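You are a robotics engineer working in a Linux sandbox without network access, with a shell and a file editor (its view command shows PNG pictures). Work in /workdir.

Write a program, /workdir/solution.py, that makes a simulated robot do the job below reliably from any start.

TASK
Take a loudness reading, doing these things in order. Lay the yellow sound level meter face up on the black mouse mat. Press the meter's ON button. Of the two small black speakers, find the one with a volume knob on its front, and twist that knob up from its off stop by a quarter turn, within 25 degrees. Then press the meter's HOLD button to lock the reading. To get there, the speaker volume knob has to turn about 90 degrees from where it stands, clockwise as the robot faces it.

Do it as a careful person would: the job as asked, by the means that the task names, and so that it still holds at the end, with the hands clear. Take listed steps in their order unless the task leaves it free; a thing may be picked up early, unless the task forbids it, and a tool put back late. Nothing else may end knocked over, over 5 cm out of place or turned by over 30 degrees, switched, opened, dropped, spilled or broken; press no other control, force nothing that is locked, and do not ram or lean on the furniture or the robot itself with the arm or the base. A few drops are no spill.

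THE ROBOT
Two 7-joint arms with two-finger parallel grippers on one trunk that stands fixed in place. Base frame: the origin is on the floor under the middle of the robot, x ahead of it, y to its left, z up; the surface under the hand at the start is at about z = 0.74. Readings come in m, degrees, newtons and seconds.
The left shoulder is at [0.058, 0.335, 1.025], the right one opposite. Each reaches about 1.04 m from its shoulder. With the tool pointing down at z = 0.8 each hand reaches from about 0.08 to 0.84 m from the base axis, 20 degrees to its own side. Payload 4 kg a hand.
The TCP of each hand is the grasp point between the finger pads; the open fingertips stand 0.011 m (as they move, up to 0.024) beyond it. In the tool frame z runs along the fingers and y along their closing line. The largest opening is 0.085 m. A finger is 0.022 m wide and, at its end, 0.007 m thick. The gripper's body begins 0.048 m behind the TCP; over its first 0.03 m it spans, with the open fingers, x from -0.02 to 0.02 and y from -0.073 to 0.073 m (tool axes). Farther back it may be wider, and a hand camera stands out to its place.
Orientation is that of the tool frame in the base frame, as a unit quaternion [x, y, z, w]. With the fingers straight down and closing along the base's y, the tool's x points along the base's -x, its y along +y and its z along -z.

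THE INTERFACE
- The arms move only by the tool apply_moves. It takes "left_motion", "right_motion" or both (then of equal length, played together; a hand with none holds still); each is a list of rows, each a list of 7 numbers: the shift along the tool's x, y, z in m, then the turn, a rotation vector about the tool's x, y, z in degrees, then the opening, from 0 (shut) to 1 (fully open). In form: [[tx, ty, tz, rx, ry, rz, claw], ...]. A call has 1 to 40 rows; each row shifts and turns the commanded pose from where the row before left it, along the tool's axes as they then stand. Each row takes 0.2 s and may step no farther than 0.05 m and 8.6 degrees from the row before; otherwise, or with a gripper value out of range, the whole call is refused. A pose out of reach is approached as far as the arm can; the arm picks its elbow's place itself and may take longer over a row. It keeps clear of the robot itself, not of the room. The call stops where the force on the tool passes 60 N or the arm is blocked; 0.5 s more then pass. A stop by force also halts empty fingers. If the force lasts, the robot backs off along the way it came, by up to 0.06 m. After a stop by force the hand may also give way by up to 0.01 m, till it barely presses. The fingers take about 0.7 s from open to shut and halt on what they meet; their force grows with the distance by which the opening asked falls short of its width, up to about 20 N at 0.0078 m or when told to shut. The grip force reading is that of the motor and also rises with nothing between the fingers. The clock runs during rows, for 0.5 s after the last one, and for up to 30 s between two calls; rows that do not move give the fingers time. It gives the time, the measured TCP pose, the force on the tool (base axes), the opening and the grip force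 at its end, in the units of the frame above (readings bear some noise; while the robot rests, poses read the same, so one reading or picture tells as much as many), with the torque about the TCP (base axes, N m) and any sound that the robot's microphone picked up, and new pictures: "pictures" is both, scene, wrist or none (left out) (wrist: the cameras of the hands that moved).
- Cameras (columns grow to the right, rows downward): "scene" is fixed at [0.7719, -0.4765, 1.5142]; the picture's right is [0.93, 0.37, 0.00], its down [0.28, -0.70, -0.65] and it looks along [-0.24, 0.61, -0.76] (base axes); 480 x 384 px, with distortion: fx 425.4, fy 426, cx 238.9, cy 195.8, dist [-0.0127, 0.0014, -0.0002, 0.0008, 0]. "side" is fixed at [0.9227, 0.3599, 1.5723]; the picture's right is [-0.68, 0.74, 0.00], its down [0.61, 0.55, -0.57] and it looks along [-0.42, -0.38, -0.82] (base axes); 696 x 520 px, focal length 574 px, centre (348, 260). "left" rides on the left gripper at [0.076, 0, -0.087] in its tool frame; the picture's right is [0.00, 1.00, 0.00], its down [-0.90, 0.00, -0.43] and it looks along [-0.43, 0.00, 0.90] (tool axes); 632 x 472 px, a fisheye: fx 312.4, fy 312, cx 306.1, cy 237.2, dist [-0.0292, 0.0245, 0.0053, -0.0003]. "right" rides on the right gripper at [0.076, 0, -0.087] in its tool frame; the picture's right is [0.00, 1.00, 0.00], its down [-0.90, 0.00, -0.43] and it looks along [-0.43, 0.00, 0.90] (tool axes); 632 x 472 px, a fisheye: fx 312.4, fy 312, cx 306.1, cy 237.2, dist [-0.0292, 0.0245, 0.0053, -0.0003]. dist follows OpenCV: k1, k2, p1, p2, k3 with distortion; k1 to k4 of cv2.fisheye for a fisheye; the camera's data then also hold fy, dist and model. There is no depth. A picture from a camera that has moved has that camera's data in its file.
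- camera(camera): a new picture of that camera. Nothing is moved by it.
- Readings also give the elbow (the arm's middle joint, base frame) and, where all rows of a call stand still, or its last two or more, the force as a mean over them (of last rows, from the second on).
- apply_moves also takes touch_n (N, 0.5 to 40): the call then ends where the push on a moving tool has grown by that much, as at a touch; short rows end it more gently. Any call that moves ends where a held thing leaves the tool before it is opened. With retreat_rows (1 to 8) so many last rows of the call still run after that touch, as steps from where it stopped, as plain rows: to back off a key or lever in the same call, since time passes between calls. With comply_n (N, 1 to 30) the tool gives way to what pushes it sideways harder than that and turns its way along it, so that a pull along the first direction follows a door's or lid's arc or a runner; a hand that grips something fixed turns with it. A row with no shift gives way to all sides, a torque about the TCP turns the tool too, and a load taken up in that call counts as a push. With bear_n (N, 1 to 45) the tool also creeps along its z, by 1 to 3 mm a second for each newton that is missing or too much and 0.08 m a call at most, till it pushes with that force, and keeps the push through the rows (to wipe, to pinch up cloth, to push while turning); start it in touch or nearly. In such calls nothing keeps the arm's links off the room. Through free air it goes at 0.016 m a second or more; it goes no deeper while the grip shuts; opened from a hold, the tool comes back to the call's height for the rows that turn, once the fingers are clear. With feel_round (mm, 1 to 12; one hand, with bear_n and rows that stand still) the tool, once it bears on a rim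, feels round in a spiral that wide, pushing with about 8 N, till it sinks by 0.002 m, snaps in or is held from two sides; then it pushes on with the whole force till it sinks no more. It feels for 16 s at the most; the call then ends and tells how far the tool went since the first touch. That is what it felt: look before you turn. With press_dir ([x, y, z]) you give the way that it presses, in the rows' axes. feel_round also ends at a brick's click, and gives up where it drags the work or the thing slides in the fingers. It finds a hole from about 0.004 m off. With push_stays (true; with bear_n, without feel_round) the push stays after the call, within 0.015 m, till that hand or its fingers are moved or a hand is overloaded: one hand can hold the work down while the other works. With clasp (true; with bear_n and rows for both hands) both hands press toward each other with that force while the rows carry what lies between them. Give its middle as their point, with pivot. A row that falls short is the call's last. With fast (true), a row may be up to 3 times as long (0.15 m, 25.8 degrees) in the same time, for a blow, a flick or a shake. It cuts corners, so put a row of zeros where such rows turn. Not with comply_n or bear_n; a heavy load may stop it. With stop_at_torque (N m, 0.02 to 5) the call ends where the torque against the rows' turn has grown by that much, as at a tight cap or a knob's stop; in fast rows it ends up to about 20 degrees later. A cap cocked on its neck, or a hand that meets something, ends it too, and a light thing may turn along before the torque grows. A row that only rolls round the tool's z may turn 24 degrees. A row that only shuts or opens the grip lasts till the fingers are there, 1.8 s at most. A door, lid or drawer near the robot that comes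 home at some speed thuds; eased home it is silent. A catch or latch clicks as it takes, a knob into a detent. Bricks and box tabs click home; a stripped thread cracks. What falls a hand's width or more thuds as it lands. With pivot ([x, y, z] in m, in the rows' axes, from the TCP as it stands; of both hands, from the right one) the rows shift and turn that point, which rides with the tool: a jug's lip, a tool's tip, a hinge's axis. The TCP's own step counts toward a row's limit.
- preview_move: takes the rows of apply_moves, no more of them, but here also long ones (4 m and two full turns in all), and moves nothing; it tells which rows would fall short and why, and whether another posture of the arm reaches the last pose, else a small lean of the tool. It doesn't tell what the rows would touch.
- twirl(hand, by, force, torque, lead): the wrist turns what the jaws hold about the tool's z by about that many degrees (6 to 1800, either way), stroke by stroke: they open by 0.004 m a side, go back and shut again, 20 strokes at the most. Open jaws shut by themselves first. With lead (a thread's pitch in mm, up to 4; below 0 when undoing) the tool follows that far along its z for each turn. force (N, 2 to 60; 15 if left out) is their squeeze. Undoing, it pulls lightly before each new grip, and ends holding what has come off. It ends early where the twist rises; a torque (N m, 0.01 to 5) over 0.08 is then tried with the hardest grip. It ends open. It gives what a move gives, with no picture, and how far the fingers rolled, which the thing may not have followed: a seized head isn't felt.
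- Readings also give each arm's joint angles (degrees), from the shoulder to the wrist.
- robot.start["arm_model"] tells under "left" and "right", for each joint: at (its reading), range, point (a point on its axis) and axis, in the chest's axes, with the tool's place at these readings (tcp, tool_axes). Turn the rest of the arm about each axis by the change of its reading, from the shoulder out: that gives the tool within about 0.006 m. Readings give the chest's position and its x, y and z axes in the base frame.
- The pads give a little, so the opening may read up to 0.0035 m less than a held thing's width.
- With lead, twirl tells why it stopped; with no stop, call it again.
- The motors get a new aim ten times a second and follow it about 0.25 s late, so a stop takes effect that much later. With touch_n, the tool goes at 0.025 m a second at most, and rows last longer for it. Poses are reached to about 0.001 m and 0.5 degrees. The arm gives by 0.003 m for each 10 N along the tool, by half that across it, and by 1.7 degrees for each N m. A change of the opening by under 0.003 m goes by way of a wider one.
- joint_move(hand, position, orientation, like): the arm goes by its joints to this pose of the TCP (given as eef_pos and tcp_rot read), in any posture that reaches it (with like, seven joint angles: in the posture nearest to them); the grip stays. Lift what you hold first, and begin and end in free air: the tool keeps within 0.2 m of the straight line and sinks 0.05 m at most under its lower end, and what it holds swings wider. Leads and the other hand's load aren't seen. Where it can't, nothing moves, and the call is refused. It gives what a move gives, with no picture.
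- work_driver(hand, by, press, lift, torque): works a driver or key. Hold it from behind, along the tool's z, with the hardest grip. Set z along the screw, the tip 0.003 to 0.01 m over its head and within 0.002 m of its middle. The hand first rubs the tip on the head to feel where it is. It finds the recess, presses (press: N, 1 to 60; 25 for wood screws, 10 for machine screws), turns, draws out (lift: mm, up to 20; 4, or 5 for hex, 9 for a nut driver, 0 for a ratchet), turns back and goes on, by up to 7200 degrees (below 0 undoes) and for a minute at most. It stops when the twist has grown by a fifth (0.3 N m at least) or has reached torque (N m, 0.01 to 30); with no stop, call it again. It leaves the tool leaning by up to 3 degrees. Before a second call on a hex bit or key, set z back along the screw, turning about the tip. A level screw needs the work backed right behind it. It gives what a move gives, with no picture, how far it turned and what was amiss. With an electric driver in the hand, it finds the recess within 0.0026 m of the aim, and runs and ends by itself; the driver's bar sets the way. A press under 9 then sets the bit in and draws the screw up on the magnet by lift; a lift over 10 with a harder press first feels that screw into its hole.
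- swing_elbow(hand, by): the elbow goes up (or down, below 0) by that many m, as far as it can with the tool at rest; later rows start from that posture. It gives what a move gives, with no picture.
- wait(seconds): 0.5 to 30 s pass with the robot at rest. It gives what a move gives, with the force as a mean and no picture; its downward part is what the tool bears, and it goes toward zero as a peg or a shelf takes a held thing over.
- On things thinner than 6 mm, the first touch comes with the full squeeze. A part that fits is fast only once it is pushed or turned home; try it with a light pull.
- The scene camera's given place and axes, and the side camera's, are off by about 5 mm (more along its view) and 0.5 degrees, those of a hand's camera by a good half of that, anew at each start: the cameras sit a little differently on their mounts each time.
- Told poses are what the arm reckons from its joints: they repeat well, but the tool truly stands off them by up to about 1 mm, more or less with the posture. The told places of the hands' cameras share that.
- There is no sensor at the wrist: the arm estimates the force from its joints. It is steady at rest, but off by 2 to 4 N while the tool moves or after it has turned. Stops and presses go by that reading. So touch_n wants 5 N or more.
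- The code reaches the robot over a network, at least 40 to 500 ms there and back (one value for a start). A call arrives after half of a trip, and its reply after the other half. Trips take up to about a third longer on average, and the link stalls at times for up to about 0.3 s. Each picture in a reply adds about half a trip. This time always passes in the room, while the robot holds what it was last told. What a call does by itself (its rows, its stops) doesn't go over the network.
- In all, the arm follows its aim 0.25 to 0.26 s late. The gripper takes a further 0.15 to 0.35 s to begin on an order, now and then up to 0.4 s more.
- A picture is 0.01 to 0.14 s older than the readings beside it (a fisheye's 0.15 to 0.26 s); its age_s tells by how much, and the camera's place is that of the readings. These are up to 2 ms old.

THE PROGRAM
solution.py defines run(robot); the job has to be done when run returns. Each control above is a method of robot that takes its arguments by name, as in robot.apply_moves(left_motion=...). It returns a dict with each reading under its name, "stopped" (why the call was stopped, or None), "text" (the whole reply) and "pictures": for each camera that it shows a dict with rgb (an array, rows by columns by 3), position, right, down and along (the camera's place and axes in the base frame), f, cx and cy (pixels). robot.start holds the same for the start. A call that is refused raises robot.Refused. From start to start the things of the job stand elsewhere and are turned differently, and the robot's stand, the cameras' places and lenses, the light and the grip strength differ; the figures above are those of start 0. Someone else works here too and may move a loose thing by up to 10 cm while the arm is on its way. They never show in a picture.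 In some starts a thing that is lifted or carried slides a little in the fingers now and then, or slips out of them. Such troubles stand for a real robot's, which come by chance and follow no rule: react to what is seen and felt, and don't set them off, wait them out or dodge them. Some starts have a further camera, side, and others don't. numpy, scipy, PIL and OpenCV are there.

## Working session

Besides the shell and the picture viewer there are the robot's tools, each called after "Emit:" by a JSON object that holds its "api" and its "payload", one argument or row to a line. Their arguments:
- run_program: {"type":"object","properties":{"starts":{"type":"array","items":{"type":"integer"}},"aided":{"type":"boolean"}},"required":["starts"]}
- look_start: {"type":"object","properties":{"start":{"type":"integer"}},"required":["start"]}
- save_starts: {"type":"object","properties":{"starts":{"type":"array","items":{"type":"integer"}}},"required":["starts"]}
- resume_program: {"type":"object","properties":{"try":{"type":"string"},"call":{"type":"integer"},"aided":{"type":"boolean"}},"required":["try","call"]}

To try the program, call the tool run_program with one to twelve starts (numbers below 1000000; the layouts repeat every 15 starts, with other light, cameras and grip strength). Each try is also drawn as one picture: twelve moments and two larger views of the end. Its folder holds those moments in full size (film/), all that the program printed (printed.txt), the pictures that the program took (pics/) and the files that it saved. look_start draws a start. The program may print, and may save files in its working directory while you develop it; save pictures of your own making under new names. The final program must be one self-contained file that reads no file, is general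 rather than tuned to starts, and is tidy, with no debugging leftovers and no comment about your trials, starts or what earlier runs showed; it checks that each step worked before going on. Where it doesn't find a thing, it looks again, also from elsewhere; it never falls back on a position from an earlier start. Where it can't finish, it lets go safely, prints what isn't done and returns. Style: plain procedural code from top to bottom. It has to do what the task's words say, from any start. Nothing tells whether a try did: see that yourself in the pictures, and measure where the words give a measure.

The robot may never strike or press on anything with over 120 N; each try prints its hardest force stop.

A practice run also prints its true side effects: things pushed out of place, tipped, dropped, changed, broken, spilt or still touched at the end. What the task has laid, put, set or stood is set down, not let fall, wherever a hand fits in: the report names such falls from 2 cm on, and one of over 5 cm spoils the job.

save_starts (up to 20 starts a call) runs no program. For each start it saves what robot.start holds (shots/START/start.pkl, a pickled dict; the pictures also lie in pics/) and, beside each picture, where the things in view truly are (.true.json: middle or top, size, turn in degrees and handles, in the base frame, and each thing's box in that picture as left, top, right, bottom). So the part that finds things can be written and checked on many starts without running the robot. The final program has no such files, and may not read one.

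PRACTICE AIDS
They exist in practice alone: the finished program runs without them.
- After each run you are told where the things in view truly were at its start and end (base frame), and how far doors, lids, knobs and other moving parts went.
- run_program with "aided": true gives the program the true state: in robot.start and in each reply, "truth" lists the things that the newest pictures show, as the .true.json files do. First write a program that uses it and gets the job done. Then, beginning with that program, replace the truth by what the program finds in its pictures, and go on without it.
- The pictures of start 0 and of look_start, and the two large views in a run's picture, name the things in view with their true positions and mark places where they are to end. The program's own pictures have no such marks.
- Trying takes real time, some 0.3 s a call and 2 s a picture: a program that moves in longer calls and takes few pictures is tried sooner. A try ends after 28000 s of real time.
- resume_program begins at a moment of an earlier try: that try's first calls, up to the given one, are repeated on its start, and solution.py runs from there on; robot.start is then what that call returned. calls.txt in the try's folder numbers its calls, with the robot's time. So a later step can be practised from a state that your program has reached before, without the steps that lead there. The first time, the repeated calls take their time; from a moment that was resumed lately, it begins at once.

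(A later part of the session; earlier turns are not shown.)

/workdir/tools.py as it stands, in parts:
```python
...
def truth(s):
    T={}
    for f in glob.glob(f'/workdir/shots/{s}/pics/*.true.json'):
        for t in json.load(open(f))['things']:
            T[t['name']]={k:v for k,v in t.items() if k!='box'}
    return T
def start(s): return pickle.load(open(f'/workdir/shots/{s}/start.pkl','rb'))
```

```bash
cd /workdir && cat parts/b_vision.py
```

```text
# ---------------------------------------------------------------- geometry and pictures

def turn(axis, degrees):
    """Rotation matrix about the axis 'x', 'y' or 'z'."""
    return Rotation.from_euler(axis, degrees, degrees=True).as_matrix()


def wrap(degrees, span=360.0):
    """The same angle, brought as near to zero as steps of span allow."""
    return (degrees + span / 2) % span - span / 2


def heading(rotation):
    """Direction of a frame's x axis as seen from above."""
    return np.degrees(np.arctan2(rotation[1, 0], rotation[0, 0]))


def grid(half_x, half_y, step):
    """Points of a frame's xy plane, laid out like a picture with x to the right and y up."""
    columns, rows = round(half_x / step), round(half_y / step)
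    x, y = np.meshgrid(np.arange(-columns, columns + 1), np.arange(rows, -rows - 1, -1))
    return np.stack([x * step, y * step, np.zeros(x.shape)], -1)


def inside(points, half_x, half_y, x=0.0, y=0.0):
    """How far points lie inside a rectangle (below zero: outside)."""
    return np.minimum(half_x - abs(points[..., 0] - x), half_y - abs(points[..., 1] - y))


def project(picture, points):
    """Pixel column and row of base-frame points, and whether they lie in the field of view."""
    rays = points - np.asarray(picture["position"])
    x, y, z = (rays @ np.asarray(picture[axis]) for axis in ("right", "down", "along"))
    k = picture.get("dist", np.zeros(5))
    radius = np.hypot(x, y) + 1e-12
    angle = np.arctan2(radius, z)
    if picture.get("model") == "fisheye":
        a = angle ** 2
        scale = angle * (1 + a * (k[0] + a * (k[1] + a * (k[2] + a * k[3])))) / radius
        u, v = x * scale, y * scale
    else:
        x, y = x / np.maximum(z, 1e-3), y / np.maximum(z, 1e-3)
        a = x * x + y * y
        scale = 1 + a * (k[0] + a * (k[1] + a * k[4]))
        u = x * scale + 2 * k[2] * x * y + k[3] * (a + 2 * x * x)
        v = y * scale + 2 * k[3] * x * y + k[2] * (a + 2 * y * y)
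    u = u * picture["f"] + picture["cx"]
    v = v * picture.get("fy", picture["f"]) + picture["cy"]
    rows, columns = picture["rgb"].shape[:2]
    return u, v, (angle < 1.06) & (u > 1) & (u < columns - 2) & (v > 1) & (v < rows - 2)


def visible(picture, points):
    """Whether points lie in the field of view and not behind the camera's own gripper."""
    seen = project(picture, points)[2]
    if "tool" not in picture:
        return seen
    position, rotation = picture["tool"]
    eye = (picture["position"] - position) @ rotation
    rays = (points - position) @ rotation - eye
    tip = fingertip(picture["width"]) + 0.003
    for flank in (0.014, -0.012):
        share = (flank - eye[0]) / np.minimum(rays[..., 0], -1e-9)
        y, z = abs(eye[1] + share * rays[..., 1]), eye[2] + share * rays[..., 2]
        gap = picture["width"] / 2
        finger = (z < tip) & (y > gap - 0.003) & (y < gap + 0.017)
        body = (z < tip - 0.036) & (y < 0.08)
        seen &= ~((share < 1) & (finger | body))
    return seen


def fingertip(width):
    """How far the fingertips stand beyond the TCP at this opening."""
    return SHUT_TIP - 0.013 * (width / FULL_OPENING) ** 3


def colours(picture, points):
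    """The picture's colours at base-frame points."""
    u, v, _ = project(picture, points)
    return np.stack([map_coordinates(picture["smooth"][..., c], [v, u], order=1, mode="nearest")
                     for c in range(3)], -1)


def correlation(a, b):
    """Likeness of two lists of colours, from -1 to 1, whatever their brightness and cast."""
    if len(a) < 20:
        return 0.0
    a, b = a - a.mean(0), b - b.mean(0)
    return float((a * b).sum() / np.sqrt((a * a).sum() * (b * b).sum() + 1e-9))


def climb(score, start, steps):
    """The values near start at which score is highest, and that score."""
    steps = np.asarray(steps, float)
    simplex = np.vstack([np.zeros(len(steps)), np.eye(len(steps))])
    best = minimize(lambda x: -score(start + x * steps), simplex[0], method="Nelder-Mead",
                    options={"initial_simplex": simplex, "xatol": 0.02, "fatol": 1e-4})
    return start + best.x * steps, -best.fun


def fit_drawing(pictures, drawing, pose_of, start, steps):
    """Fit a drawing (points and their colours) to pictures; pose_of turns values into a pose."""
    points, paint = drawing
    position, rotation = pose_of(start)
    seen = [visible(picture, position + points @ rotation.T) for picture in pictures]

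    def score(values):
        position, rotation = pose_of(values)
        placed = position + points @ rotation.T
        return np.mean([correlation(colours(picture, placed[mask]), paint[mask])
                        for picture, mask in zip(pictures, seen)])

    values, likeness = climb(score, np.asarray(start, float), steps)
    return pose_of(values), likeness if min(mask.mean() for mask in seen) > 0.55 else 0.0


def desk_grid(z, step):
    """Points over the whole part of the desk that the arms can work on."""
    return grid(0.44, 0.55, step) + [0.58, 0.0, z]


def best_placing(evidence, points, template, yaws):
    """Slide and turn a template over maps of the desk; gives the best score, place and yaw."""
    middle = (template.shape[0] - 1) / 2
    best = (-np.inf, None, None)
    for yaw in yaws:
        turned = cv2.warpAffine(template, cv2.getRotationMatrix2D((middle, middle), float(yaw), 1),
                                template.shape[1::-1])
        scores = cv2.filter2D(evidence, -1, turned, borderType=cv2.BORDER_CONSTANT)
        at = np.unravel_index(scores.argmax(), scores.shape)
        if scores[at] > best[0]:
            best = (float(scores[at]), points[at], float(yaw))
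    return best


# ---------------------------------------------------------------- the hand camera's true place

def finger_edges():
    """Points on the outlines of both open fingertips, and points a little farther along them."""
    points, onward = [], []
    for a, b in zip(FINGER_OUTLINE[:-1], FINGER_OUTLINE[1:]):
        for share in np.linspace(0.15, 0.85, max(3, int(np.linalg.norm(b - a) / 0.001))):
            points.append(a + share * (b - a))
            onward.append(a + (share + 0.01) * (b - a))
    points, onward = np.array(points), np.array(onward)
    mirror = [1, -1, 1]
    return np.vstack([points, onward * mirror]), np.vstack([onward, points * mirror])


def find_mount(picture):
    """Where the camera sits in the tool frame, told by the open fingertips in its picture.

    Also gives the share of their outline that stands out against a light background.
    """
    position, rotation = picture["tool"]
    grey = picture["smooth"].mean(2)
    points, onward = (position + edge @ rotation.T for edge in finger_edges())
    along = np.subtract(project(picture, onward)[:2], project(picture, points)[:2])
    du, dv = np.array([-along[1], along[0]]) / np.hypot(*along)

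    def contrast(shift):
        u, v, _ = project(picture, points - rotation @ shift)
        return (map_coordinates(grey, [v + dv, u + du], order=1)
                - map_coordinates(grey, [v - dv, u - du], order=1))

    def score(shift):
        step = contrast(shift)
        return np.mean(np.sqrt(abs(step) + 2) * np.tanh(step / 4))

    shifts = np.mgrid[-8:9, -8:9, -8:9:4].reshape(3, -1).T * 0.001
    shift, _ = climb(score, max(shifts, key=score), [0.001] * 3)
    return (picture["position"] - position) @ rotation + shift, np.mean(contrast(shift) > 15)


# ---------------------------------------------------------------- finding the mat and the meter

def find_mat(pictures):
    """Pose of the mat's top: a dark rectangle of its size on the light desk. None if unseen."""
    step = 0.004
    points = desk_grid(DESK_Z + MAT_THICKNESS, step)
    dark = np.zeros(points.shape[:2], np.float32)
    weight = np.zeros_like(dark)
    for picture in pictures:
        seen = visible(picture, points)
        if seen.sum() > 2000:
            grey = colours(picture, points).mean(2)
            trust = seen / np.sum((points - picture["position"]) ** 2, 2)
            dark += trust * np.clip((0.6 - grey / np.percentile(grey[seen], 75)) / 0.1, -1, 1)
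            weight += trust
    depth = inside(grid(0.2, 0.2, step), *MAT_HALF)
    core, rim, surround = depth > 0.016, abs(depth - 0.008) < 0.008, abs(depth + 0.008) < 0.008
    template = 0.2 * core / core.sum() + 0.4 * rim / rim.sum() - 0.4 * surround / surround.sum()
    score, position, yaw = best_placing(dark / (weight + 1e-6), points, template.astype(np.float32),
                                        np.arange(0, 180, 2))
    DBG["mat"] = score
    return (position, turn("z", yaw)) if score > 0.6 else None


def meter_drawing():
    """The meter's face: a yellow rim, a black panel and the light display."""
    points = grid(0.058, 0.024, 0.001).reshape(-1, 3)
    paint = np.tile([150.0, 120.0, 45.0], (len(points), 1))
    for depth, colour in ((inside(points, 0.0556, 0.0216), [45, 45, 45]),
                          (inside(points, 0.0137, 0.0192, DISPLAY_X), [130, 140, 115])):
        paint += np.clip(0.5 + depth / 0.0015, 0, 1)[:, None] * (colour - paint)
    lettering = ((inside(points, 0.0105, 0.017, DISPLAY_X) > 0)
                 | (inside(points, 0.029, 0.012, -0.018) > 0))
    return points[~lettering], paint[~lettering]


def lying(values):
    """Pose of a thing that lies level, from x, y, z and yaw."""
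    return np.array(values[:3]), turn("z", values[3])


def find_meter(picture):
    """Pose of the meter's face in one picture and how well it fits, or (None, 0)."""
    step, face_z = 0.003, DESK_Z + METER_HEIGHT + MAT_THICKNESS / 2
    points = desk_grid(face_z, step)
    red, green, blue = np.moveaxis(colours(picture, points), -1, 0)
    yellowness = (np.minimum(red, green) - blue) / (red + green + blue + 30)
    yellow = np.clip((yellowness - 0.09) / 0.08, 0, 1) * visible(picture, points)
    depth = inside(grid(0.09, 0.09, step), 0.058, 0.024)
    rim, rest = abs(depth) < 0.004, (depth > 0.006) | (abs(depth + 0.022) < 0.004)
    template = (rim / rim.sum() - rest / rest.sum()).astype(np.float32)
    best = (None, 0.0)
    for _ in range(2):
        score, position, yaw = best_placing(yellow.astype(np.float32), points, template,
                                            np.arange(0, 180, 5))
        if score < 0.12:
            break
        for way in (yaw, yaw + 180):
            fit = fit_drawing([picture], meter_drawing(), lambda v: lying([*v[:2], face_z, v[2]]),
                              [*position[:2], way], [0.003, 0.003, 3])
            best = max(best, fit, key=lambda found: found[1])
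        if best[1] > 0.8:
            break
        yellow[np.linalg.norm(points - position, axis=2) < 0.05] = 0
    return best


def read_display(picture, meter):
    """What the meter shows: 'OFF', 'HOLD' (written small) or a running 'number'."""
    text = grid(0.0175, 0.007, 0.0005)
    points = text[..., [1, 0, 2]] * [1, -1, 0] + [DISPLAY_X - 0.003, 0, 0]
    grey = colours(picture, meter[0] + points @ meter[1].T).mean(2)
    ink = np.maximum(np.percentile(grey, 80) - grey, 0)
    height = abs(text[..., 1])
    DBG["tall"] = ink[(height > 0.0038) & (height < 0.0056)].mean() / ink[height < 0.0022].mean()
    off = abs(np.hypot(text[..., 0] + 0.0104, text[..., 1]) - 0.0048) < 0.0012
    for stem in (-0.002, 0.0082):
        off |= ((inside(text, 0.0012, 0.0058, stem) > 0)
                | (inside(text, 0.004, 0.001, stem + 0.0034, 0.0048) > 0)
                | (inside(text, 0.004, 0.001, stem + 0.0032, -0.0003) > 0))
    DBG["off"] = correlation(ink.ravel(), off.ravel() * 1.0)
    if DBG["tall"] < 0.4:
        return "HOLD"
    return "OFF" if DBG["off"] > 0.55 else "number"


def margin_on_mat(meter, mat):
    """How far the meter's outline stays inside the mat's edge (below zero: it sticks out)."""
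    side = METER_WIDTH / 2
    outline = np.array([[x, y, 0] for x in (-METER_HALF_BODY, METER_HALF_BODY) for y in (-side, side)]
                       + [[MICROPHONE_X, 0, 0]])
    return inside((meter[0] + outline @ meter[1].T - mat[0]) @ mat[1], *MAT_HALF).min()
```

```bash
cd /workdir && cat parts/b2_speaker.py; cat kin.py tools.py dev.py
```

```text
# ---------------------------------------------------------------- finding the speaker's knob

def standing(values):
    """Pose of the speaker's knob from x, y, z and the yaw by which it is turned from the robot."""
    return np.array(values[:3]), turn("z", values[3] - 90) @ turn("x", 90 - SPEAKER_LEAN)


def speaker_paint(points):
    """Colours of the speaker's front: case, driver, blue tape and knob, before a lighter wall."""
    x, y = points[..., 0], points[..., 1]
    case = 0.016 - np.hypot(np.maximum(abs(x) - 0.020, 0), np.maximum(abs(y - 0.024) - 0.0465, 0))
    driver = np.hypot(x, y - 0.0472)
    paint = np.zeros(points.shape) + [85.0, 76.0, 76.0]
    for depth, colour in ((case, [56, 53, 60]),
                          (0.0187 - driver, [34, 34, 34]),
                          (0.0162 - driver, [60, 54, 50]),
                          (inside(points, 0.0258, 0.0066, 0.0003, 0.0187), [48, 52, 84]),
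                          (KNOB_WIDTH / 2 - np.hypot(x, y), [32, 32, 32])):
        paint += np.clip(0.5 + depth / 0.001, 0, 1)[..., None] * (colour - paint)
    return paint


def speaker_drawing():
    """The parts of the speaker's front that look the same from all sides."""
    points = (grid(0.039, 0.042, 0.0007) + [0, 0.042, -KNOB_DEPTH]).reshape(-1, 3)
    x, y = points[:, 0], points[:, 1]
    driver = np.hypot(x, y - 0.0472)
    keep = (((driver > 0.014) & (driver < 0.022))
            | (inside(points, 0.029, 0.0095, 0, 0.019) > 0)
            | (abs(np.hypot(x, y) - 0.012) < 0.004) & (y > 0.003)
            | ((abs(x) > 0.033) & (y > 0.05) & (y < 0.074)))
    return points[keep], speaker_paint(points[keep])


def search_speaker(picture):
    """Rough place of the knob: the speaker's front is sought on upright planes across the desk."""
    step = 0.002
    front = grid(0.04, 0.046, step) + [0, 0.034, 0]
    template = speaker_paint(front).astype(np.float32)
    plane = grid(0.5, 0.06, step) + [0, 0.034, -KNOB_DEPTH]
    best = (0.0, None)
    for x in np.arange(picture["position"][0] + 0.1, 1.15, 0.015):
        position, rotation = standing([x, picture["position"][1], KNOB_Z, 0])
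        points = position + plane @ rotation.T
        view = colours(picture, points)
        scores = cv2.matchTemplate(tinted(view), tinted(template), cv2.TM_CCOEFF_NORMED)
        rows, columns = (np.array(template.shape[:2]) - 1) // 2
        middles = points[rows:-rows, columns:-columns]
        scores *= visible(picture, middles)
        at = np.unravel_index(scores.argmax(), scores.shape)
        if scores[at] > best[0]:
            best = (scores[at], middles[at] + rotation @ [0, -0.034, KNOB_DEPTH])
    DBG["search"] = best[0]
    return best[1]


def tinted(view):
    """Brightness and blueness, each as a ratio, so that lamp light does not outweigh the tape."""
    red, green, blue = np.log(np.moveaxis(view, -1, 0) + 10)
    return np.dstack([(red + green) / 2, 2 * blue - red - green]).astype(np.float32)


def fit_speaker(pictures, knob):
    """Pose of the knob fitted to pictures from a first guess, and how well it fits."""
    start = [*knob[0], heading(knob[1]) + 90]
    return fit_drawing(pictures, speaker_drawing(), standing, start, [0.003, 0.002, 0.002, 4])


def read_pointer(picture, knob):
    """Where the knob's white mark points, clockwise from straight up. None if there is none."""
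    angles = np.arange(0.0, 360.0, 1.5)
    spokes = np.stack([np.sin(np.radians(angles)), np.cos(np.radians(angles)), 0 * angles], -1)
    points = knob[0] + (np.linspace(0.0055, 0.0095, 7)[:, None, None] * spokes) @ knob[1].T
    grey = colours(picture, points).mean(2)
    light = np.maximum(grey - np.median(grey, axis=1, keepdims=True), 0).mean(0)
    off = wrap(angles - angles[light.argmax()])
    mark = abs(off) < 20
    DBG["pointer"] = (light.max(), light[~mark].max(), np.median(grey))
    if light.max() < max(3.0, 2 * light[~mark].max()) or not visible(picture, points).all():
        return None
    return wrap(angles[light.argmax()] + np.average(off[mark], weights=light[mark] ** 2))
import numpy as np
from scipy.spatial.transform import Rotation as Rot
from scipy.optimize import least_squares
def fk(model, q, chest=np.array([0,0,1.025])):
    R=np.eye(3); t=np.zeros(3); pts=[]
    for p,a,q0,qi in zip(model['point'],model['axis'],model['at'],q):
        p=np.array(p); a=np.array(a)/np.linalg.norm(a)
        pts.append(R@p+t+chest)
        r=Rot.from_rotvec(a*np.radians(qi-q0)).as_matrix()
        t=R@(p-r@p)+t; R=R@r
    return R@np.array(model['tcp'])+t+chest, R@np.array(model['tool_axes']).T, np.array(pts)
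def ik(model,p,R,q0,w=1e-4):
    lo,hi=np.array(model['range']).T
    def f(q):
        pp,RR,_=fk(model,q)
        return np.r_[(pp-p)*10,Rot.from_matrix(RR@R.T).as_rotvec()*2,w*(q-q0)]
    r=least_squares(f,np.clip(q0,lo+1,hi-1),bounds=(lo,hi))
    pp,RR,pts=fk(model,r.x)
    return r.x,np.linalg.norm(pp-p),pts
def fwd(pitch,yaw=0,roll=0):
    # camera on top, z forward
    R0=np.array([[0,0,1],[0,-1,0],[1,0,0.]]).T
    return Rot.from_euler('ZY',[yaw,pitch],degrees=True).as_matrix()@R0@Rot.from_euler('z',roll,degrees=True).as_matrix()
def down(yaw=0):
    return Rot.from_euler('z',yaw,degrees=True).as_matrix()@np.diag([-1,1,-1.])
import json, glob, pickle
def truth(s):
    T={}
    for f in glob.glob(f'/workdir/shots/{s}/pics/*.true.json'):
        for t in json.load(open(f))['things']:
            T[t['name']]={k:v for k,v in t.items() if k!='box'}
    return T
def start(s): return pickle.load(open(f'/workdir/shots/{s}/start.pkl','rb'))
import time,sys,json,glob,re,pickle
DBG={}
for f in ['a_head','b_vision','b2_speaker']: exec(open(f'/workdir/parts/{f}.py').read())
np.set_printoptions(precision=1,suppress=True,linewidth=170)
def loadpic(f,mount=None,width=0.085):
    p=json.load(open(f.replace('.png','.json'))); p['rgb']=cv2.imread(f)[:,:,::-1].copy()
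    p['smooth']=cv2.GaussianBlur(p['rgb'].astype(np.float32),(0,0),0.8)
    for k in ('position','right','down','along'): p[k]=np.array(p[k])
    if p.get('model')=='fisheye':
        R=np.array([-0.9026*p['down']-0.4305*p['along'],p['right'],-0.4305*p['down']+0.9026*p['along']]).T
        t=p['position']-R@[0.0763,0,-0.0866]; p['tool']=(t,R); p['width']=width
        if mount is not None: p['position']=t+R@mount
    return p
```

```bash
cd /workdir && python3 -c "
from tools import *
import numpy as np
np.set_printoptions(precision=3,suppress=True,linewidth=170)
for s in (0,6,14):
    S=start(s)
    print(S.keys())
    print(S['chest position'],S['chest axes'])
    for h in ('left','right'):
        m=S['arm_model'][h]
        for k,v in m.items(): print(h,k,np.array(v).tolist())
    break
for s in range(15):
    T=truth(s); S=start(s)
    m=[v for k,v in T.items() if 'meter' in k and 'button' not in k.lower()]
    print(s,S['chest position'],S['left_eef_pos'],S['right_eef_pos'],[(k,v.get('middle',v.get('top')),v.get('turn')) for k,v in T.items() if k in ('sound level meter','mouse mat') or 'mat' in k or k.endswith('meter')])
"; cat runs/006_start1/printed.txt | cut -c1-220
```

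```text
dict_keys(['stopped', 'text', 'clock', 'left_eef_pos', 'left_tcp_rot', 'left_force', 'left_wrist_torque', 'left_gripper_width', 'left_gripper_force', 'left_joint angles', 'left_elbow', 'right_eef_pos', 'right_tcp_rot', 'right_force', 'right_wrist_torque', 'right_gripper_width', 'right_gripper_force', 'right_joint angles', 'right_elbow', 'chest position', 'chest axes', 'pictures', 'arm_model'])
[0.0, -0.0001, 1.0249] [[1.0, -0.0002, 0.0], [0.0002, 1.0, 0.0], [0.0, 0.0, 1.0]]
left at [-16.48, 20.95, -37.47, 87.33, 12.91, 76.04, 157.74]
left range [[-175.0, 175.0], [-126.0, 126.0], [-175.0, 175.0], [2.0, 145.0], [-175.0, 175.0], [-117.0, 117.0], [-175.0, 175.0]]
left point [[0.06, 0.33, -0.1284], [0.0585, 0.3352, 0.0], [0.1288, 0.3626, 0.1965], [0.1989, 0.3781, 0.3943], [0.3841, 0.2955, 0.3457], [0.4792, 0.2564, 0.3203], [0.4793, 0.256, 0.1528]]
left axis [[0.0, 0.0, -1.0], [-0.2837, 0.9589, 0.0], [0.3428, 0.1014, 0.9339], [0.3196, 0.9223, -0.2175], [0.8984, -0.3679, -0.24], [0.3789, 0.9255, -0.0006], [0.0009, -0.001, -1.0]]
left slides [False, False, False, False, False, False, False]
left tcp [0.4794, 0.2559, 0.0108]
left tool_axes [[-1.0, 0.0, -0.0009], [0.0, 1.0, -0.001], [0.0009, -0.001, -1.0]]
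right at [-11.21, 33.63, -47.45, 85.93, 25.46, 71.63, 140.45]
right range [[-175.0, 175.0], [-126.0, 126.0], [-175.0, 175.0], [2.0, 145.0], [-175.0, 175.0], [-117.0, 117.0], [-175.0, 175.0]]
right point [[0.06, -0.33, -0.1284], [0.059, -0.3353, 0.0], [0.172, -0.3642, 0.1752], [0.2833, -0.3819, 0.3529], [0.433, -0.251, 0.29], [0.5104, -0.1869, 0.2567], [0.5104, -0.1867, 0.0892]]
right axis [[0.0, 0.0, 1.0], [0.1944, 0.9809, 0.0], [-0.5433, 0.1077, -0.8326], [-0.4702, 0.7826, 0.408], [-0.7323, -0.604, 0.3145], [-0.6363, 0.7715, -0.0001], [-0.0006, -0.0003, 1.0]]
right slides [False, False, False, False, False, False, False]
right tcp [0.5105, -0.1866, -0.0528]
right tool_axes [[-1.0, 0.0007, -0.0006], [0.0007, 1.0, 0.0003], [0.0006, 0.0003, -1.0]]
0 [0.0, -0.0001, 1.0249] [0.4794, 0.2559, 1.0355] [0.5104, -0.1867, 0.9718] [('sound level meter', None, None), ('mouse mat', None, None)]
1 [0.0001, 0.0, 1.0247] [0.5196, 0.1573, 0.9555] [0.5047, -0.3716, 1.0092] [('sound level meter', None, None), ('mouse mat', None, None)]
2 [-0.0, 0.0, 1.025] [0.5473, 0.306, 0.9953] [0.443, -0.122, 1.037] [('sound level meter', None, None), ('mouse mat', None, None)]
3 [0.0, 0.0001, 1.0249] [0.4943, 0.2253, 1.0088] [0.5222, -0.1479, 0.9884] [('sound level meter', None, None), ('mouse mat', None, None)]
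4 [-0.0001, -0.0001, 1.0248] [0.5661, 0.2706, 0.9738] [0.497, -0.2205, 0.9914] [('sound level meter', None, None), ('mouse mat', None, None)]
5 [0.0003, -0.0002, 1.0248] [0.4961, 0.2219, 1.0448] [0.5083, -0.1913, 0.9756] [('sound level meter', None, None), ('mouse mat', None, None)]
6 [0.0002, -0.0, 1.025] [0.4913, 0.2323, 1.0053] [0.5253, -0.1379, 0.9681] [('sound level meter', None, None), ('mouse mat', None, None)]
7 [0.0, 0.0001, 1.0247] [0.5207, 0.1556, 1.0065] [0.4917, -0.232, 1.013] [('sound level meter', None, None), ('mouse mat', None, None)]
8 [0.0001, 0.0, 1.0248] [0.4882, 0.2387, 1.0547] [0.4999, -0.2143, 0.9985] [('sound level meter', None, None), ('mouse mat', None, None)]
9 [-0.0, -0.0001, 1.0249] [0.5103, 0.1867, 0.9737] [0.4811, -0.2523, 1.0525] [('sound level meter', None, None), ('mouse mat', None, None)]
10 [-0.0001, -0.0001, 1.0249] [0.4877, 0.2402, 1.0577] [0.5187, -0.1633, 1.0292] [('sound level meter', None, None), ('mouse mat', None, None)]
11 [-0.0001, 0.0001, 1.0248] [0.5052, 0.2001, 1.0353] [0.5197, -0.1579, 1.0064] [('sound level meter', None, None), ('mouse mat', None, None)]
12 [-0.0001, 0.0002, 1.0247] [0.4784, 0.2581, 1.0007] [0.4398, -0.1349, 1.0478] [('sound level meter', None, None), ('mouse mat', None, None)]
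13 [0.0002, 0.0001, 1.0248] [0.5091, 0.1903, 0.9607] [0.5149, -0.1739, 0.9988] [('sound level meter', None, None), ('mouse mat', None, None)]
14 [0.0001, -0.0001, 1.0248] [0.5877, 0.4263, 0.9665] [0.3751, -0.0304, 1.0382] [('sound level meter', None, None), ('mouse mat', None, None)]
   mount left [ 85.3  -4.  -94.7] 0.4523809523809524
   t=17.7 r [0.4003, -0.4795, 0.9803] off 0.7mm 0.2 w=0.0852 g=0.0 F=[-1.3, -1.0, 1.2] q=[-64, 20, -53, 104, 18, 65, 140] 
   t=27.7 l [0.5797, -0.0717, 0.9799] off 0.4mm 0.4 w=0.0852 g=0.0 F=[5.9, 1.9, -4.3] q=[56, 41, 24, 64, -4, 61, -37] 
   t=28.7 l [0.5809, -0.072, 0.9799] off 0.9mm 0.3 w=0.0852 g=0.0 F=[5.4, 1.5, -5.4] q=[56, 41, 25, 64, -4, 62, -38] 
   mount left [ 76.3   0.5 -85. ] 1.0
   mat (array([ 0.74 , -0.068,  0.743]), np.float64(176.0)) 0.8512166142463684
   t=37.6 l [0.4378, -0.1365, 0.9598] off 1.7mm 0.2 w=0.0852 g=0.1 F=[5.1, 0.7, -4.3] q=[46, 31, -4, 85, -5, 45, 19] 
   t=39.6 l [0.2971, -0.1975, 0.8776] off 0.9mm 0.2 w=0.0852 g=0.1 F=[4.4, 1.8, -1.5] q=[53, 36, -12, 95, -4, 32, 29] 
   meter (array([ 0.30666681, -0.17566362,  0.7695    ]), np.float64(92.13626225353744)) 0.9783555326943459
   t=42.1 l [0.307, -0.1751, 0.8179] off 0.7mm 0.1 w=0.0852 g=0.1 F=[4.1, 0.2, -1.8] q=[50, 40, -13, 101, -3, 22, 32] 
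   meter (array([ 0.31850153, -0.24369475,  0.7695    ]), np.float64(91.79997374395242)) 0.9605868168337515
   t=44.7 l [0.3076, -0.1759, 0.9003] off 1.0mm 0.0 w=0.0852 g=0.0 F=[3.2, 0.8, -3.8] q=[50, 32, -13, 96, -3, 35, 30] 
   t=47.5 l [0.307, -0.1756, 0.9399] off 0.7mm 0.0 w=0.0852 g=0.1 F=[3.5, -1.3, -3.7] q=[50, 29, -14, 93, -4, 41, 30] 
   t=49.1 l [0.3136, -0.2135, 0.9599] off 0.7mm 0.3 w=0.0852 g=0.1 F=[5.0, 0.2, -4.0] q=[64, 30, -1, 86, 0, 44, 0] 
   t=50.7 l [0.32, -0.249, 0.8773] off 1.1mm 0.2 w=0.0852 g=0.1 F=[1.7, -0.1, 0.4] q=[55, 42, -12, 82, -1, 39, 27] 
   meter (array([ 0.31981568, -0.25062499,  0.7695    ]), np.float64(91.92924556885592)) 0.9706044120241284
   t=53.0 l [0.3195, -0.2508, 0.8184] off 0.5mm 0.2 w=0.0852 g=0.0 F=[3.9, -1.4, -1.7] q=[55, 47, -12, 85, 0, 31, 27] 
   meter (array([ 0.31915831, -0.25043797,  0.7695    ]), np.float64(91.87630900998927)) 0.9690447161893428
   t=57.1 l [0.3193, -0.2509, 0.7677] off 0.6mm 0.3 w=0.0852 g=0.0 F=[0.8, 1.8, 0.4] q=[55, 52, -12, 86, 0, 24, 28] 
   t=59.0 l [0.3193, -0.2509, 0.7679] off 0.2mm 0.0 w=0.052 g=20.0 F=[-0.8, 2.4, 1.5] q=[55, 52, -12, 86, 0, 24, 28] 
   t=60.6 l [0.3197, -0.2512, 0.7984] off 0.7mm 0.2 w=0.052 g=19.9 F=[1.2, 0.3, -4.4] q=[54, 49, -12, 86, 0, 28, 27] 
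   t=65.6 l [0.6882, -0.0894, 0.7973] off 0.6mm 0.4 w=0.052 g=20.4 F=[-0.3, 2.1, -2.4] q=[22, 74, -22, 29, 3, 71, 67] 
   mat (array([ 0.74 , -0.072,  0.743]), np.float64(174.0), np.float64(0.023870284059094055)) 0.6819183230400085
   t=71.4 l [0.6897, -0.0895, 0.7722] off 8.3mm 0.2 w=0.052 g=20.0 F=[-0.3, -0.2, 1.2] q=[21, 76, -22, 29, 3, 68, 68] ["stopped in row 16 (left hand): the force on the tool changed by as much as was asked; the commanded 
   t=73.2 l [0.6886, -0.0893, 0.7721] off 1.1mm 0.1 w=0.0852 g=0.1 F=[0.4, 1.3, 1.3] q=[21, 76, -22, 30, 3, 68, 68] 
   t=75.0 l [0.6886, -0.0893, 0.8998] off 0.2mm 0.1 w=0.0852 g=0.0 F=[-2.1, 1.2, 0.6] q=[24, 71, -22, 16, 3, 86, 65] 
   t=76.6 l [0.6876, -0.0886, 0.9395] off 1.3mm 0.3 w=0.0852 g=0.0 F=[2.2, -0.8, -1.3] q=[26, 73, -20, 2, 1, 96, 64] 
   t=80.3 l [0.5819, -0.0693, 0.982] off 3.0mm 0.3 w=0.0852 g=0.0 F=[2.1, 0.5, -2.2] q=[50, 40, 14, 63, 5, 62, -42] 
   mat (array([ 0.74 , -0.068,  0.743]), np.float64(176.0)) 0.8391373753547668
   on mat [ 0.68822832 -0.08823526  0.7695    ] 0.02530081604549464
Done: lay the meter on the mat.
   t=84.8 l [0.658, -0.0879, 0.849] off 1.1mm 0.2 w=0.0852 g=0.0 F=[2.5, 0.8, -3.3] q=[45, 57, 12, 55, 3, 53, -41] 
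   meter (array([ 0.68852526, -0.08840901,  0.7695    ]), np.float64(85.75628366931471)) 0.9183565399968423
   display OFF 0.99374664 0.8588467336809636
   t=88.2 l [0.658, -0.0879, 0.8495] off 0.5mm 0.1 w=0.0 g=17.7 F=[1.5, 0.9, -4.2] q=[45, 57, 12, 55, 3, 53, -41] 
   t=89.4 l [0.6866, -0.1092, 0.8097] off 1.8mm 0.5 w=0.0 g=17.7 F=[2.5, -0.5, -1.0] q=[44, 66, 12, 42, 2, 57, -41] 
   t=94.5 l [0.6867, -0.1111, 0.8201] off 13.1mm 0.3 w=0.0 g=17.8 F=[1.9, -0.9, 1.6] q=[44, 65, 12, 43, 2, 57, -41] ['a touch in row 17; it went on from row 22', 'heard: click, click, click, click']
   t=96.3 l [0.687, -0.111, 0.8492] off 0.9mm 0.0 w=0.0 g=18.1 F=[-0.8, 0.4, 0.7] q=[44, 63, 12, 40, 2, 61, -40] 
   t=97.6 l [0.6578, -0.0887, 0.8504] off 0.9mm 0.2 w=0.0852 g=0.0 F=[1.9, -0.7, -0.3] q=[45, 57, 12, 55, 3, 53, -42] 
   meter (array([ 0.68758805, -0.0885357 ,  0.7695    ]), np.float64(85.63810276745198)) 0.9134122292392142
   display OFF 1.0015004 0.8675837759566993
   t=101.9 l [0.6588, -0.0892, 0.8519] off 1.9mm 0.1 w=0.0 g=17.1 F=[1.1, 0.4, 0.1] q=[45, 57, 12, 54, 3, 54, -41] 
   t=103.1 l [0.6854, -0.1099, 0.8093] off 1.9mm 0.3 w=0.0 g=16.4 F=[0.2, 0.4, 0.2] q=[44, 66, 12, 43, 2, 57, -41] 
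   t=107.9 l [0.6852, -0.1096, 0.8203] off 13.3mm 0.2 w=0.0 g=16.6 F=[1.8, 0.3, -0.2] q=[44, 65, 12, 42, 2, 58, -41] ['a touch in row 16; it went on from row 22', 'heard: click, click']
   t=109.0 l [0.6858, -0.1105, 0.851] off 1.5mm 0.2 w=0.0 g=16.9 F=[-1.1, 0.7, -1.6] q=[44, 63, 12, 40, 2, 62, -40] 
   t=110.3 l [0.6575, -0.0877, 0.8501] off 0.8mm 0.1 w=0.0852 g=0.0 F=[1.5, -2.2, -1.6] q=[45, 57, 12, 55, 3, 54, -41] 
   meter (array([ 0.68743717, -0.088478  ,  0.7695    ]), np.float64(85.5508584763769)) 0.9197629750421957
   display number 0.76244676 0.3591511451998101
Done: press ON.
   t=112.8 l [0.6574, -0.0877, 0.9394] off 0.6mm 0.1 w=0.0852 g=0.0 F=[-2.2, 0.4, -0.4] q=[44, 53, 12, 46, 3, 66, -39] 
   t=119.5 l [0.6204, 0.0499, 0.9602] off 0.5mm 0.2 w=0.0852 g=0.0 F=[1.0, -2.8, -2.2] q=[37, 36, -11, 116, -61, -52, 31] 
   t=120.6 l [0.6195, 0.0498, 0.9599] off 0.5mm 0.4 w=0.0852 g=0.1 F=[1.2, -1.2, -2.6] q=[37, 36, -11, 115, -62, -53, 32] 
   speaker [0.97441962 0.00318865 0.77904497] 0.7948776 [0.96612903 0.00319276 0.78429694] 0.03742086530589006 0.8417180986341936
   t=123.6 l [0.7053, 0.0031, 0.9585] off 0.6mm 0.5 w=0.0852 g=0.0 F=[-1.2, 0.1, -1.2] q=[37, 46, -9, 99, -58, -52, 36] 
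   t=126.4 l [0.843, 0.003, 0.8373] off 0.4mm 0.3 w=0.0852 g=0.0 F=[-2.9, -1.6, -1.4] q=[30, 68, -6, 72, -52, -43, 36] 
   knob [0.9677 0.0022 0.7839] -0.7 0.85 -141.92624191125998 [51.5  2.2 45.1]
   t=128.6 l [0.9154, 0.0037, 0.8022] off 1.0mm 0.2 w=0.036 g=0.0 F=[0.2, -1.0, -1.4] q=[28, 78, -4, 52, -57, -34, 46] 
   knob [0.9683 0.0022 0.7829] -0.4 0.85 -142.50596167839387 [57.5  1.2 48.8]
   t=130.8 l [0.9344, 0.0052, 0.7917] off 0.9mm 0.2 w=0.036 g=0.0 F=[-0.6, -1.4, -0.3] q=[21, 81, -14, 50, -40, -33, 12] 
   t=132.8 l [0.9507, 0.0037, 0.7895] off 1.4mm 0.4 w=0.036 g=0.1 F=[-3.0, -0.7, 0.0] q=[22, 83, -13, 44, -43, -30, 16] 
   t=134.4 l [0.9504, 0.0039, 0.789] off 0.6mm 0.6 w=0.0232 g=21.7 F=[-1.2, -0.3, 0.6] q=[22, 84, -13, 44, -43, -30, 15] 
   t=137.8 l [0.9517, 0.0009, 0.7901] off 0.2mm 0.5 w=0.0232 g=21.5 F=[0.0, 0.9, -3.9] q=[29, 87, -5, 33, -75, -33, 82] 
   t=139.9 l [0.9523, 0.0012, 0.7908] off 1.0mm 0.0 w=0.036 g=0.1 F=[1.0, -1.4, -0.6] q=[28, 87, -5, 33, -75, -33, 82] 
   t=141.6 l [0.9272, 0.0012, 0.7947] off 0.4mm 0.2 w=0.036 g=0.0 F=[1.3, -0.4, -2.6] q=[30, 82, -2, 44, -69, -35, 70] 
   t=143.0 l [0.9166, 0.003, 0.8002] off 0.8mm 0.3 w=0.036 g=0.0 F=[0.4, 1.0, -2.1] q=[28, 79, -4, 52, -58, -34, 47] 
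   knob [0.9693 0.0021 0.7829] 1.2 0.86 -99.80222265558047 [51.   1.1 45.5]
   t=145.1 l [0.9342, 0.0039, 0.792] off 0.6mm 0.3 w=0.036 g=0.0 F=[-0.8, 0.4, -1.2] q=[22, 82, -15, 49, -43, -34, 14] 
   t=147.3 l [0.9525, 0.004, 0.7899] off 0.4mm 0.4 w=0.036 g=0.1 F=[-2.6, -1.0, 1.3] q=[22, 84, -14, 43, -46, -31, 18] 
   t=149.1 l [0.9524, 0.0039, 0.7901] off 0.2mm 0.0 w=0.0232 g=21.9 F=[-2.5, -0.2, -0.4] q=[22, 84, -14, 43, -46, -31, 18] 
   t=151.7 l [0.9527, -0.0, 0.7904] off 0.7mm 0.4 w=0.0232 g=21.1 F=[-2.0, -1.1, 3.2] q=[28, 88, -9, 30, -76, -36, 86] 
   t=153.3 l [0.953, 0.0001, 0.7892] off 1.2mm 0.1 w=0.0368 g=0.0 F=[-0.7, 1.1, -2.0] q=[28, 88, -9, 30, -76, -36, 86] 
   t=155.0 l [0.9284, -0.0005, 0.7932] off 0.3mm 0.2 w=0.0368 g=0.1 F=[-1.8, 0.4, -2.1] q=[29, 84, -6, 41, -70, -37, 75] 
   t=156.4 l [0.9168, 0.0012, 0.8007] off 0.3mm 0.3 w=0.0368 g=0.0 F=[-2.3, -0.9, -0.3] q=[28, 80, -7, 50, -60, -36, 51] 
   knob [0.9696 0.0017 0.7829] 2.5 0.85 -49.832692440870915 [48.5  1.1 37.8]
   t=159.7 l [0.6596, 0.0021, 0.9602] off 1.0mm 0.0 w=0.0368 g=0.1 F=[1.0, -0.5, -2.6] q=[38, 44, -14, 104, -62, -59, 35] 
Done: turn the speaker's knob up a quarter turn.
   t=166.5 l [0.5798, -0.0687, 0.9797] off 0.8mm 0.2 w=0.0368 g=0.0 F=[0.4, -1.0, 0.6] q=[56, 41, 25, 65, -4, 61, -37] 
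   t=168.1 l [0.5801, -0.0673, 0.9802] off 0.7mm 0.3 w=0.0852 g=0.1 F=[0.4, -0.2, -0.1] q=[56, 41, 25, 65, -5, 61, -37] 
   mat (array([ 0.74 , -0.068,  0.743]), np.float64(176.0)) 0.8447060585021973
   on mat [ 0.68699014 -0.08880064  0.7695    ] 0.02595561180200201
   t=172.8 l [0.6573, -0.0882, 0.8495] off 0.8mm 0.4 w=0.0852 g=0.0 F=[1.5, 0.0, -0.1] q=[49, 58, 22, 55, -7, 54, -35] 
   meter (array([ 0.68730007, -0.08903016,  0.7695    ]), np.float64(85.53261971145425)) 0.9190540520081284
   display number 0.91668916 0.3002260544051072
   t=176.2 l [0.6573, -0.0883, 0.8498] off 0.3mm 0.0 w=0.0 g=17.8 F=[2.2, 0.9, -0.7] q=[49, 58, 22, 55, -7, 54, -35] 
   t=177.4 l [0.6877, -0.0831, 0.8107] off 0.3mm 0.2 w=0.0 g=17.6 F=[1.9, 1.6, -1.0] q=[46, 63, 21, 50, -8, 53, -35] 
   t=181.7 l [0.6881, -0.0831, 0.8205] off 13.5mm 0.1 w=0.0 g=17.7 F=[-2.3, -1.6, -0.9] q=[46, 63, 21, 49, -8, 54, -35] ['a touch in row 14; it went on from row 23', 'heard: click, click, click, click']
   t=182.8 l [0.6881, -0.0827, 0.8513] off 1.4mm 0.3 w=0.0 g=18.0 F=[-1.4, -1.2, 0.2] q=[45, 61, 21, 47, -8, 57, -34] 
   t=184.1 l [0.6574, -0.0896, 0.8494] off 0.8mm 0.2 w=0.0844 g=0.1 F=[0.1, -1.6, 0.1] q=[49, 58, 22, 55, -7, 53, -36] 
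   meter (array([ 0.68444696, -0.08876321,  0.7695    ]), np.float64(85.49726243816492)) 0.9140904983011733
   display HOLD 0.06170339 0.13833166282331052
   t=186.8 l [0.6575, -0.0895, 0.9397] off 0.3mm 0.0 w=0.0852 g=0.0 F=[-1.2, 0.2, 1.3] q=[48, 53, 22, 47, -6, 66, -36] 
   t=188.2 l [0.5794, -0.0676, 0.9801] off 0.7mm 0.2 w=0.0852 g=0.0 F=[-0.6, -1.2, 1.5] q=[55, 41, 23, 65, -3, 61, -38] 
   mat (array([ 0.74 , -0.068,  0.743]), np.float64(176.0)) 0.8384923934936523
   on mat [ 0.6834225  -0.08809153  0.7695    ] 0.02549833753536908
Done: press HOLD.
```

```bash
cd /workdir && ls runs; grep -h "heard" runs/*/printed.txt | cut -c1-260; ls runs/006_start1 runs/006_start1/pics; cat runs/006_start1/calls.txt | cut -c1-200 | sed -n 25,60p
```

```text
002_start4
003_start4
005_start0
006_start1
006_start14
006_start6
   t=48.4 l [0.6206, 0.0262, 0.8128] off 8.8mm 0.2 w=0.0 g=15.5 F=[-1.9, 1.9, 0.9] q=[44, 48, 18, 84, -5, 32, -30] ["left joints allow a turn about the tool's z of: [250.0, -190.0]", 'a touch in row 16; it went on from row 18', 'heard: click']
   t=119.8 l [0.6198, -0.001, 0.813] off 9.0mm 0.4 w=0.0 g=15.4 F=[2.9, -1.1, -0.9] q=[38, 49, 4, 80, 16, 35, -48] ["left joints allow a turn about the tool's z of: [250.0, -180.0]", 'a touch in row 15; it went on from row 18', 'heard: click']
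   t=94.5 l [0.6867, -0.1111, 0.8201] off 13.1mm 0.3 w=0.0 g=17.8 F=[1.9, -0.9, 1.6] q=[44, 65, 12, 43, 2, 57, -41] ['a touch in row 17; it went on from row 22', 'heard: click, click, click, click']
   t=107.9 l [0.6852, -0.1096, 0.8203] off 13.3mm 0.2 w=0.0 g=16.6 F=[1.8, 0.3, -0.2] q=[44, 65, 12, 42, 2, 58, -41] ['a touch in row 16; it went on from row 22', 'heard: click, click']
   t=181.7 l [0.6881, -0.0831, 0.8205] off 13.5mm 0.1 w=0.0 g=17.7 F=[-2.3, -1.6, -0.9] q=[46, 63, 21, 49, -8, 54, -35] ['a touch in row 14; it went on from row 23', 'heard: click, click, click, click']
runs/006_start1:
calls.txt
film
film.png
pics
printed.txt
solution.py

runs/006_start1/pics:
000_left.json
000_left.png
000_right.json
000_right.png
000_scene.json
000_scene.png
000_side.json
000_side.png
001_left.json
001_left.png
002_scene.json
002_scene.png
003_side.json
003_side.png
009_left.json
009_left.png
010_left.json
010_left.png
011_scene.json
011_scene.png
012_side.json
012_side.png
016_left.json
016_left.png
018_left.json
018_left.png
021_left.json
021_left.png
022_scene.json
022_scene.png
023_side.json
023_side.png
028_left.json
028_left.png
030_left.json
030_left.png
037_left.json
037_left.png
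038_scene.json
038_scene.png
039_side.json
039_side.png
047_left.json
047_left.png
050_left.json
050_left.png
057_left.json
057_left.png
065_left.json
065_left.png
070_left.json
070_left.png
074_left.json
074_left.png
076_left.json
076_left.png
086_left.json
086_left.png
095_left.json
095_left.png
101_left.json
101_left.png
103_left.json
103_left.png
110_left.json
110_left.png
114_left.json
114_left.png
25 53.1 s camera
26 57.1 s apply_moves
27 59.0 s apply_moves
28 60.6 s apply_moves
29 65.6 s apply_moves
30 65.7 s camera
31 65.9 s camera
32 66.1 s camera
33 71.4 s apply_moves
34 73.2 s apply_moves
35 75.0 s apply_moves
36 76.6 s apply_moves
37 80.3 s apply_moves
38 80.4 s camera
39 84.8 s apply_moves
40 84.9 s camera
41 88.2 s apply_moves
42 89.4 s apply_moves
43 94.5 s apply_moves
44 96.3 s apply_moves
45 97.6 s apply_moves
46 97.8 s camera
47 101.9 s apply_moves
48 103.1 s apply_moves
49 107.9 s apply_moves
50 109.0 s apply_moves
51 110.3 s apply_moves
52 110.4 s camera
53 112.8 s apply_moves
54 119.5 s joint_move
55 120.6 s apply_moves
56 120.7 s camera
57 123.6 s apply_moves
58 126.4 s apply_moves
59 126.5 s camera
60 128.6 s apply_moves
```

```bash
cd /workdir && python3 -c "
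from tools import *
T=truth(1)
for k,v in T.items(): print(k,v)
"; python3 -c "
from tools import *
for s in range(15):
    T=truth(s)
    print(s,[(k,{a:b for a,b in v.items() if a in ('center','centre','middle','top','turn','position','yaw')}) for k,v in T.items() if k in('sound level meter','mouse mat')])
"
```

```text
sound level meter {'name': 'sound level meter', 'centre': [0.306, -0.153, 0.754], 'size': [0.052, 0.17, 0.028], 'yaw': 2.0, 'tilt': 0, 'foot_top_z': [0.74, 0.768]}
mouse mat {'name': 'mouse mat', 'centre': [0.74, -0.069, 0.743], 'size': [0.268, 0.223, 0.003], 'yaw': 175.0, 'tilt': 1, 'foot_top_z': [0.74, 0.747]}
meter power button {'name': 'meter power button', 'centre': [0.308, -0.197, 0.769], 'handles': [[0.308, -0.197, 0.77]], 'moves': 'slides', 'axis': [0.0, 0.0, -1.0], 'now': -0.0, 'shut_open': [0.0, 0.001]}
speaker volume knob {'name': 'speaker volume knob', 'centre': [0.973, 0.002, 0.782], 'handles': [[0.972, 0.002, 0.782]], 'moves': 'turns', 'axis': [0.99, 0.0, -0.15], 'pivot': [0.977, 0.002, 0.782], 'now': 0.0, 'shut_open': [0.0, 270.0]}
meter hold button {'name': 'meter hold button', 'centre': [0.307, -0.169, 0.769], 'handles': [[0.307, -0.169, 0.77]], 'moves': 'slides', 'axis': [0.0, 0.0, -1.0], 'now': -0.0, 'shut_open': [0.0, 0.001]}
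computer mouse {'name': 'computer mouse', 'centre': [0.4, -0.4, 0.759], 'size': [0.063, 0.112, 0.038], 'yaw': -90.0, 'tilt': 0, 'foot_top_z': [0.74, 0.778]}
blue usb stick {'name': 'blue usb stick', 'centre': [0.565, -0.225, 0.744], 'size': [0.017, 0.008, 0.053], 'yaw': 10.0, 'tilt': 90, 'foot_top_z': [0.74, 0.748]}
player volume knob {'name': 'player volume knob', 'centre': [0.68, -0.306, 0.759], 'handles': [[0.68, -0.306, 0.76]], 'moves': 'turns', 'axis': [0.0, 0.0, -1.0], 'pivot': [0.68, -0.306, 0.755], 'now': 200.0, 'shut_open': [0.0, 270.0]}
play button {'name': 'play button', 'centre': [0.684, -0.278, 0.755], 'handles': [[0.684, -0.278, 0.756]], 'moves': 'slides', 'axis': [0.0, 0.0, -1.0], 'now': -0.0, 'shut_open': [0.0, 0.001]}
keyboard {'name': 'keyboard', 'centre': [0.615, 0.4, 0.753], 'size': [0.44, 0.135, 0.026], 'yaw': -88.0, 'tilt': 0, 'foot_top_z': [0.74, 0.766]}
music player {'name': 'music player', 'centre': [0.71, -0.29, 0.747], 'size': [0.058, 0.092, 0.014], 'yaw': -90.0, 'tilt': 0, 'foot_top_z': [0.74, 0.754]}
earbud cord {'name': 'earbud cord', 'centre': [0.79, 0.154, 0.743], 'corners': [[0.82, 0.154, 0.744], [0.771, 0.165, 0.742], [0.765, 0.147, 0.741], [0.819, 0.154, 0.745]], 'top_z': 0.745}
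yellow patch lead {'name': 'yellow patch lead', 'centre': [0.707, -0.493, 0.743], 'corners': [[0.766, -0.516, 0.745], [0.792, -0.469, 0.745], [0.648, -0.479, 0.742], [0.658, -0.524, 0.742]], 'top_z': 0.745}
right earbud {'name': 'right earbud', 'centre': [0.805, 0.105, 0.752], 'size': [0.024, 0.038, 0.025], 'yaw': -90.0, 'tilt': 0, 'foot_top_z': [0.74, 0.765]}
player lead mini plug {'name': 'player lead mini plug', 'centre': [0.764, -0.274, 0.747], 'size': [0.007, 0.006, 0.042], 'yaw': -90.0, 'tilt': 90, 'foot_top_z': [0.744, 0.75]}
left earbud {'name': 'left earbud', 'centre': [0.852, 0.203, 0.753], 'size': [0.027, 0.043, 0.026], 'yaw': -90.0, 'tilt': 0, 'foot_top_z': [0.74, 0.766]}
0 [('sound level meter', {'centre': [0.483, -0.058, 0.754], 'yaw': -179.0}), ('mouse mat', {'centre': [0.661, 0.006, 0.741], 'yaw': -90.0})]
1 [('sound level meter', {'centre': [0.306, -0.153, 0.754], 'yaw': 2.0}), ('mouse mat', {'centre': [0.74, -0.069, 0.743], 'yaw': 175.0})]
2 [('sound level meter', {'centre': [0.489, 0.012, 0.754], 'yaw': -96.0}), ('mouse mat', {'centre': [0.711, 0.006, 0.741], 'yaw': -90.0})]
3 [('sound level meter', {'centre': [0.46, 0.132, 0.754], 'yaw': -26.0}), ('mouse mat', {'centre': [0.711, 0.006, 0.741], 'yaw': -90.0})]
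4 [('sound level meter', {'centre': [0.339, -0.076, 0.754], 'yaw': -160.0}), ('mouse mat', {'centre': [0.549, 0.061, 0.741], 'yaw': -82.0})]
5 [('sound level meter', {'centre': [0.467, -0.061, 0.754], 'yaw': 108.0}), ('mouse mat', {'centre': [0.711, -0.044, 0.741], 'yaw': -90.0})]
6 [('sound level meter', {'centre': [0.301, 0.136, 0.754], 'yaw': 51.0}), ('mouse mat', {'centre': [0.661, 0.006, 0.741], 'yaw': -90.0})]
7 [('sound level meter', {'centre': [0.376, -0.119, 0.754], 'yaw': 72.0}), ('mouse mat', {'centre': [0.738, -0.018, 0.743], 'yaw': -1.0})]
8 [('sound level meter', {'centre': [0.424, -0.126, 0.754], 'yaw': -79.0}), ('mouse mat', {'centre': [0.733, 0.03, 0.741], 'yaw': -95.0})]
9 [('sound level meter', {'centre': [0.506, 0.002, 0.754], 'yaw': 6.0}), ('mouse mat', {'centre': [0.661, -0.044, 0.741], 'yaw': -90.0})]
10 [('sound level meter', {'centre': [0.363, -0.067, 0.754], 'yaw': -171.0}), ('mouse mat', {'centre': [0.661, 0.006, 0.741], 'yaw': -90.0})]
11 [('sound level meter', {'centre': [0.361, -0.039, 0.754], 'yaw': 127.0}), ('mouse mat', {'centre': [0.661, 0.056, 0.741], 'yaw': -90.0})]
12 [('sound level meter', {'centre': [0.465, 0.104, 0.754], 'yaw': -130.0}), ('mouse mat', {'centre': [0.661, 0.056, 0.741], 'yaw': -90.0})]
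13 [('sound level meter', {'centre': [0.336, 0.018, 0.754], 'yaw': 93.0}), ('mouse mat', {'centre': [0.711, 0.006, 0.741], 'yaw': -90.0})]
14 [('sound level meter', {'centre': [0.286, 0.217, 0.754], 'yaw': -128.0}), ('mouse mat', {'centre': [0.661, 0.056, 0.741], 'yaw': -90.0})]
```

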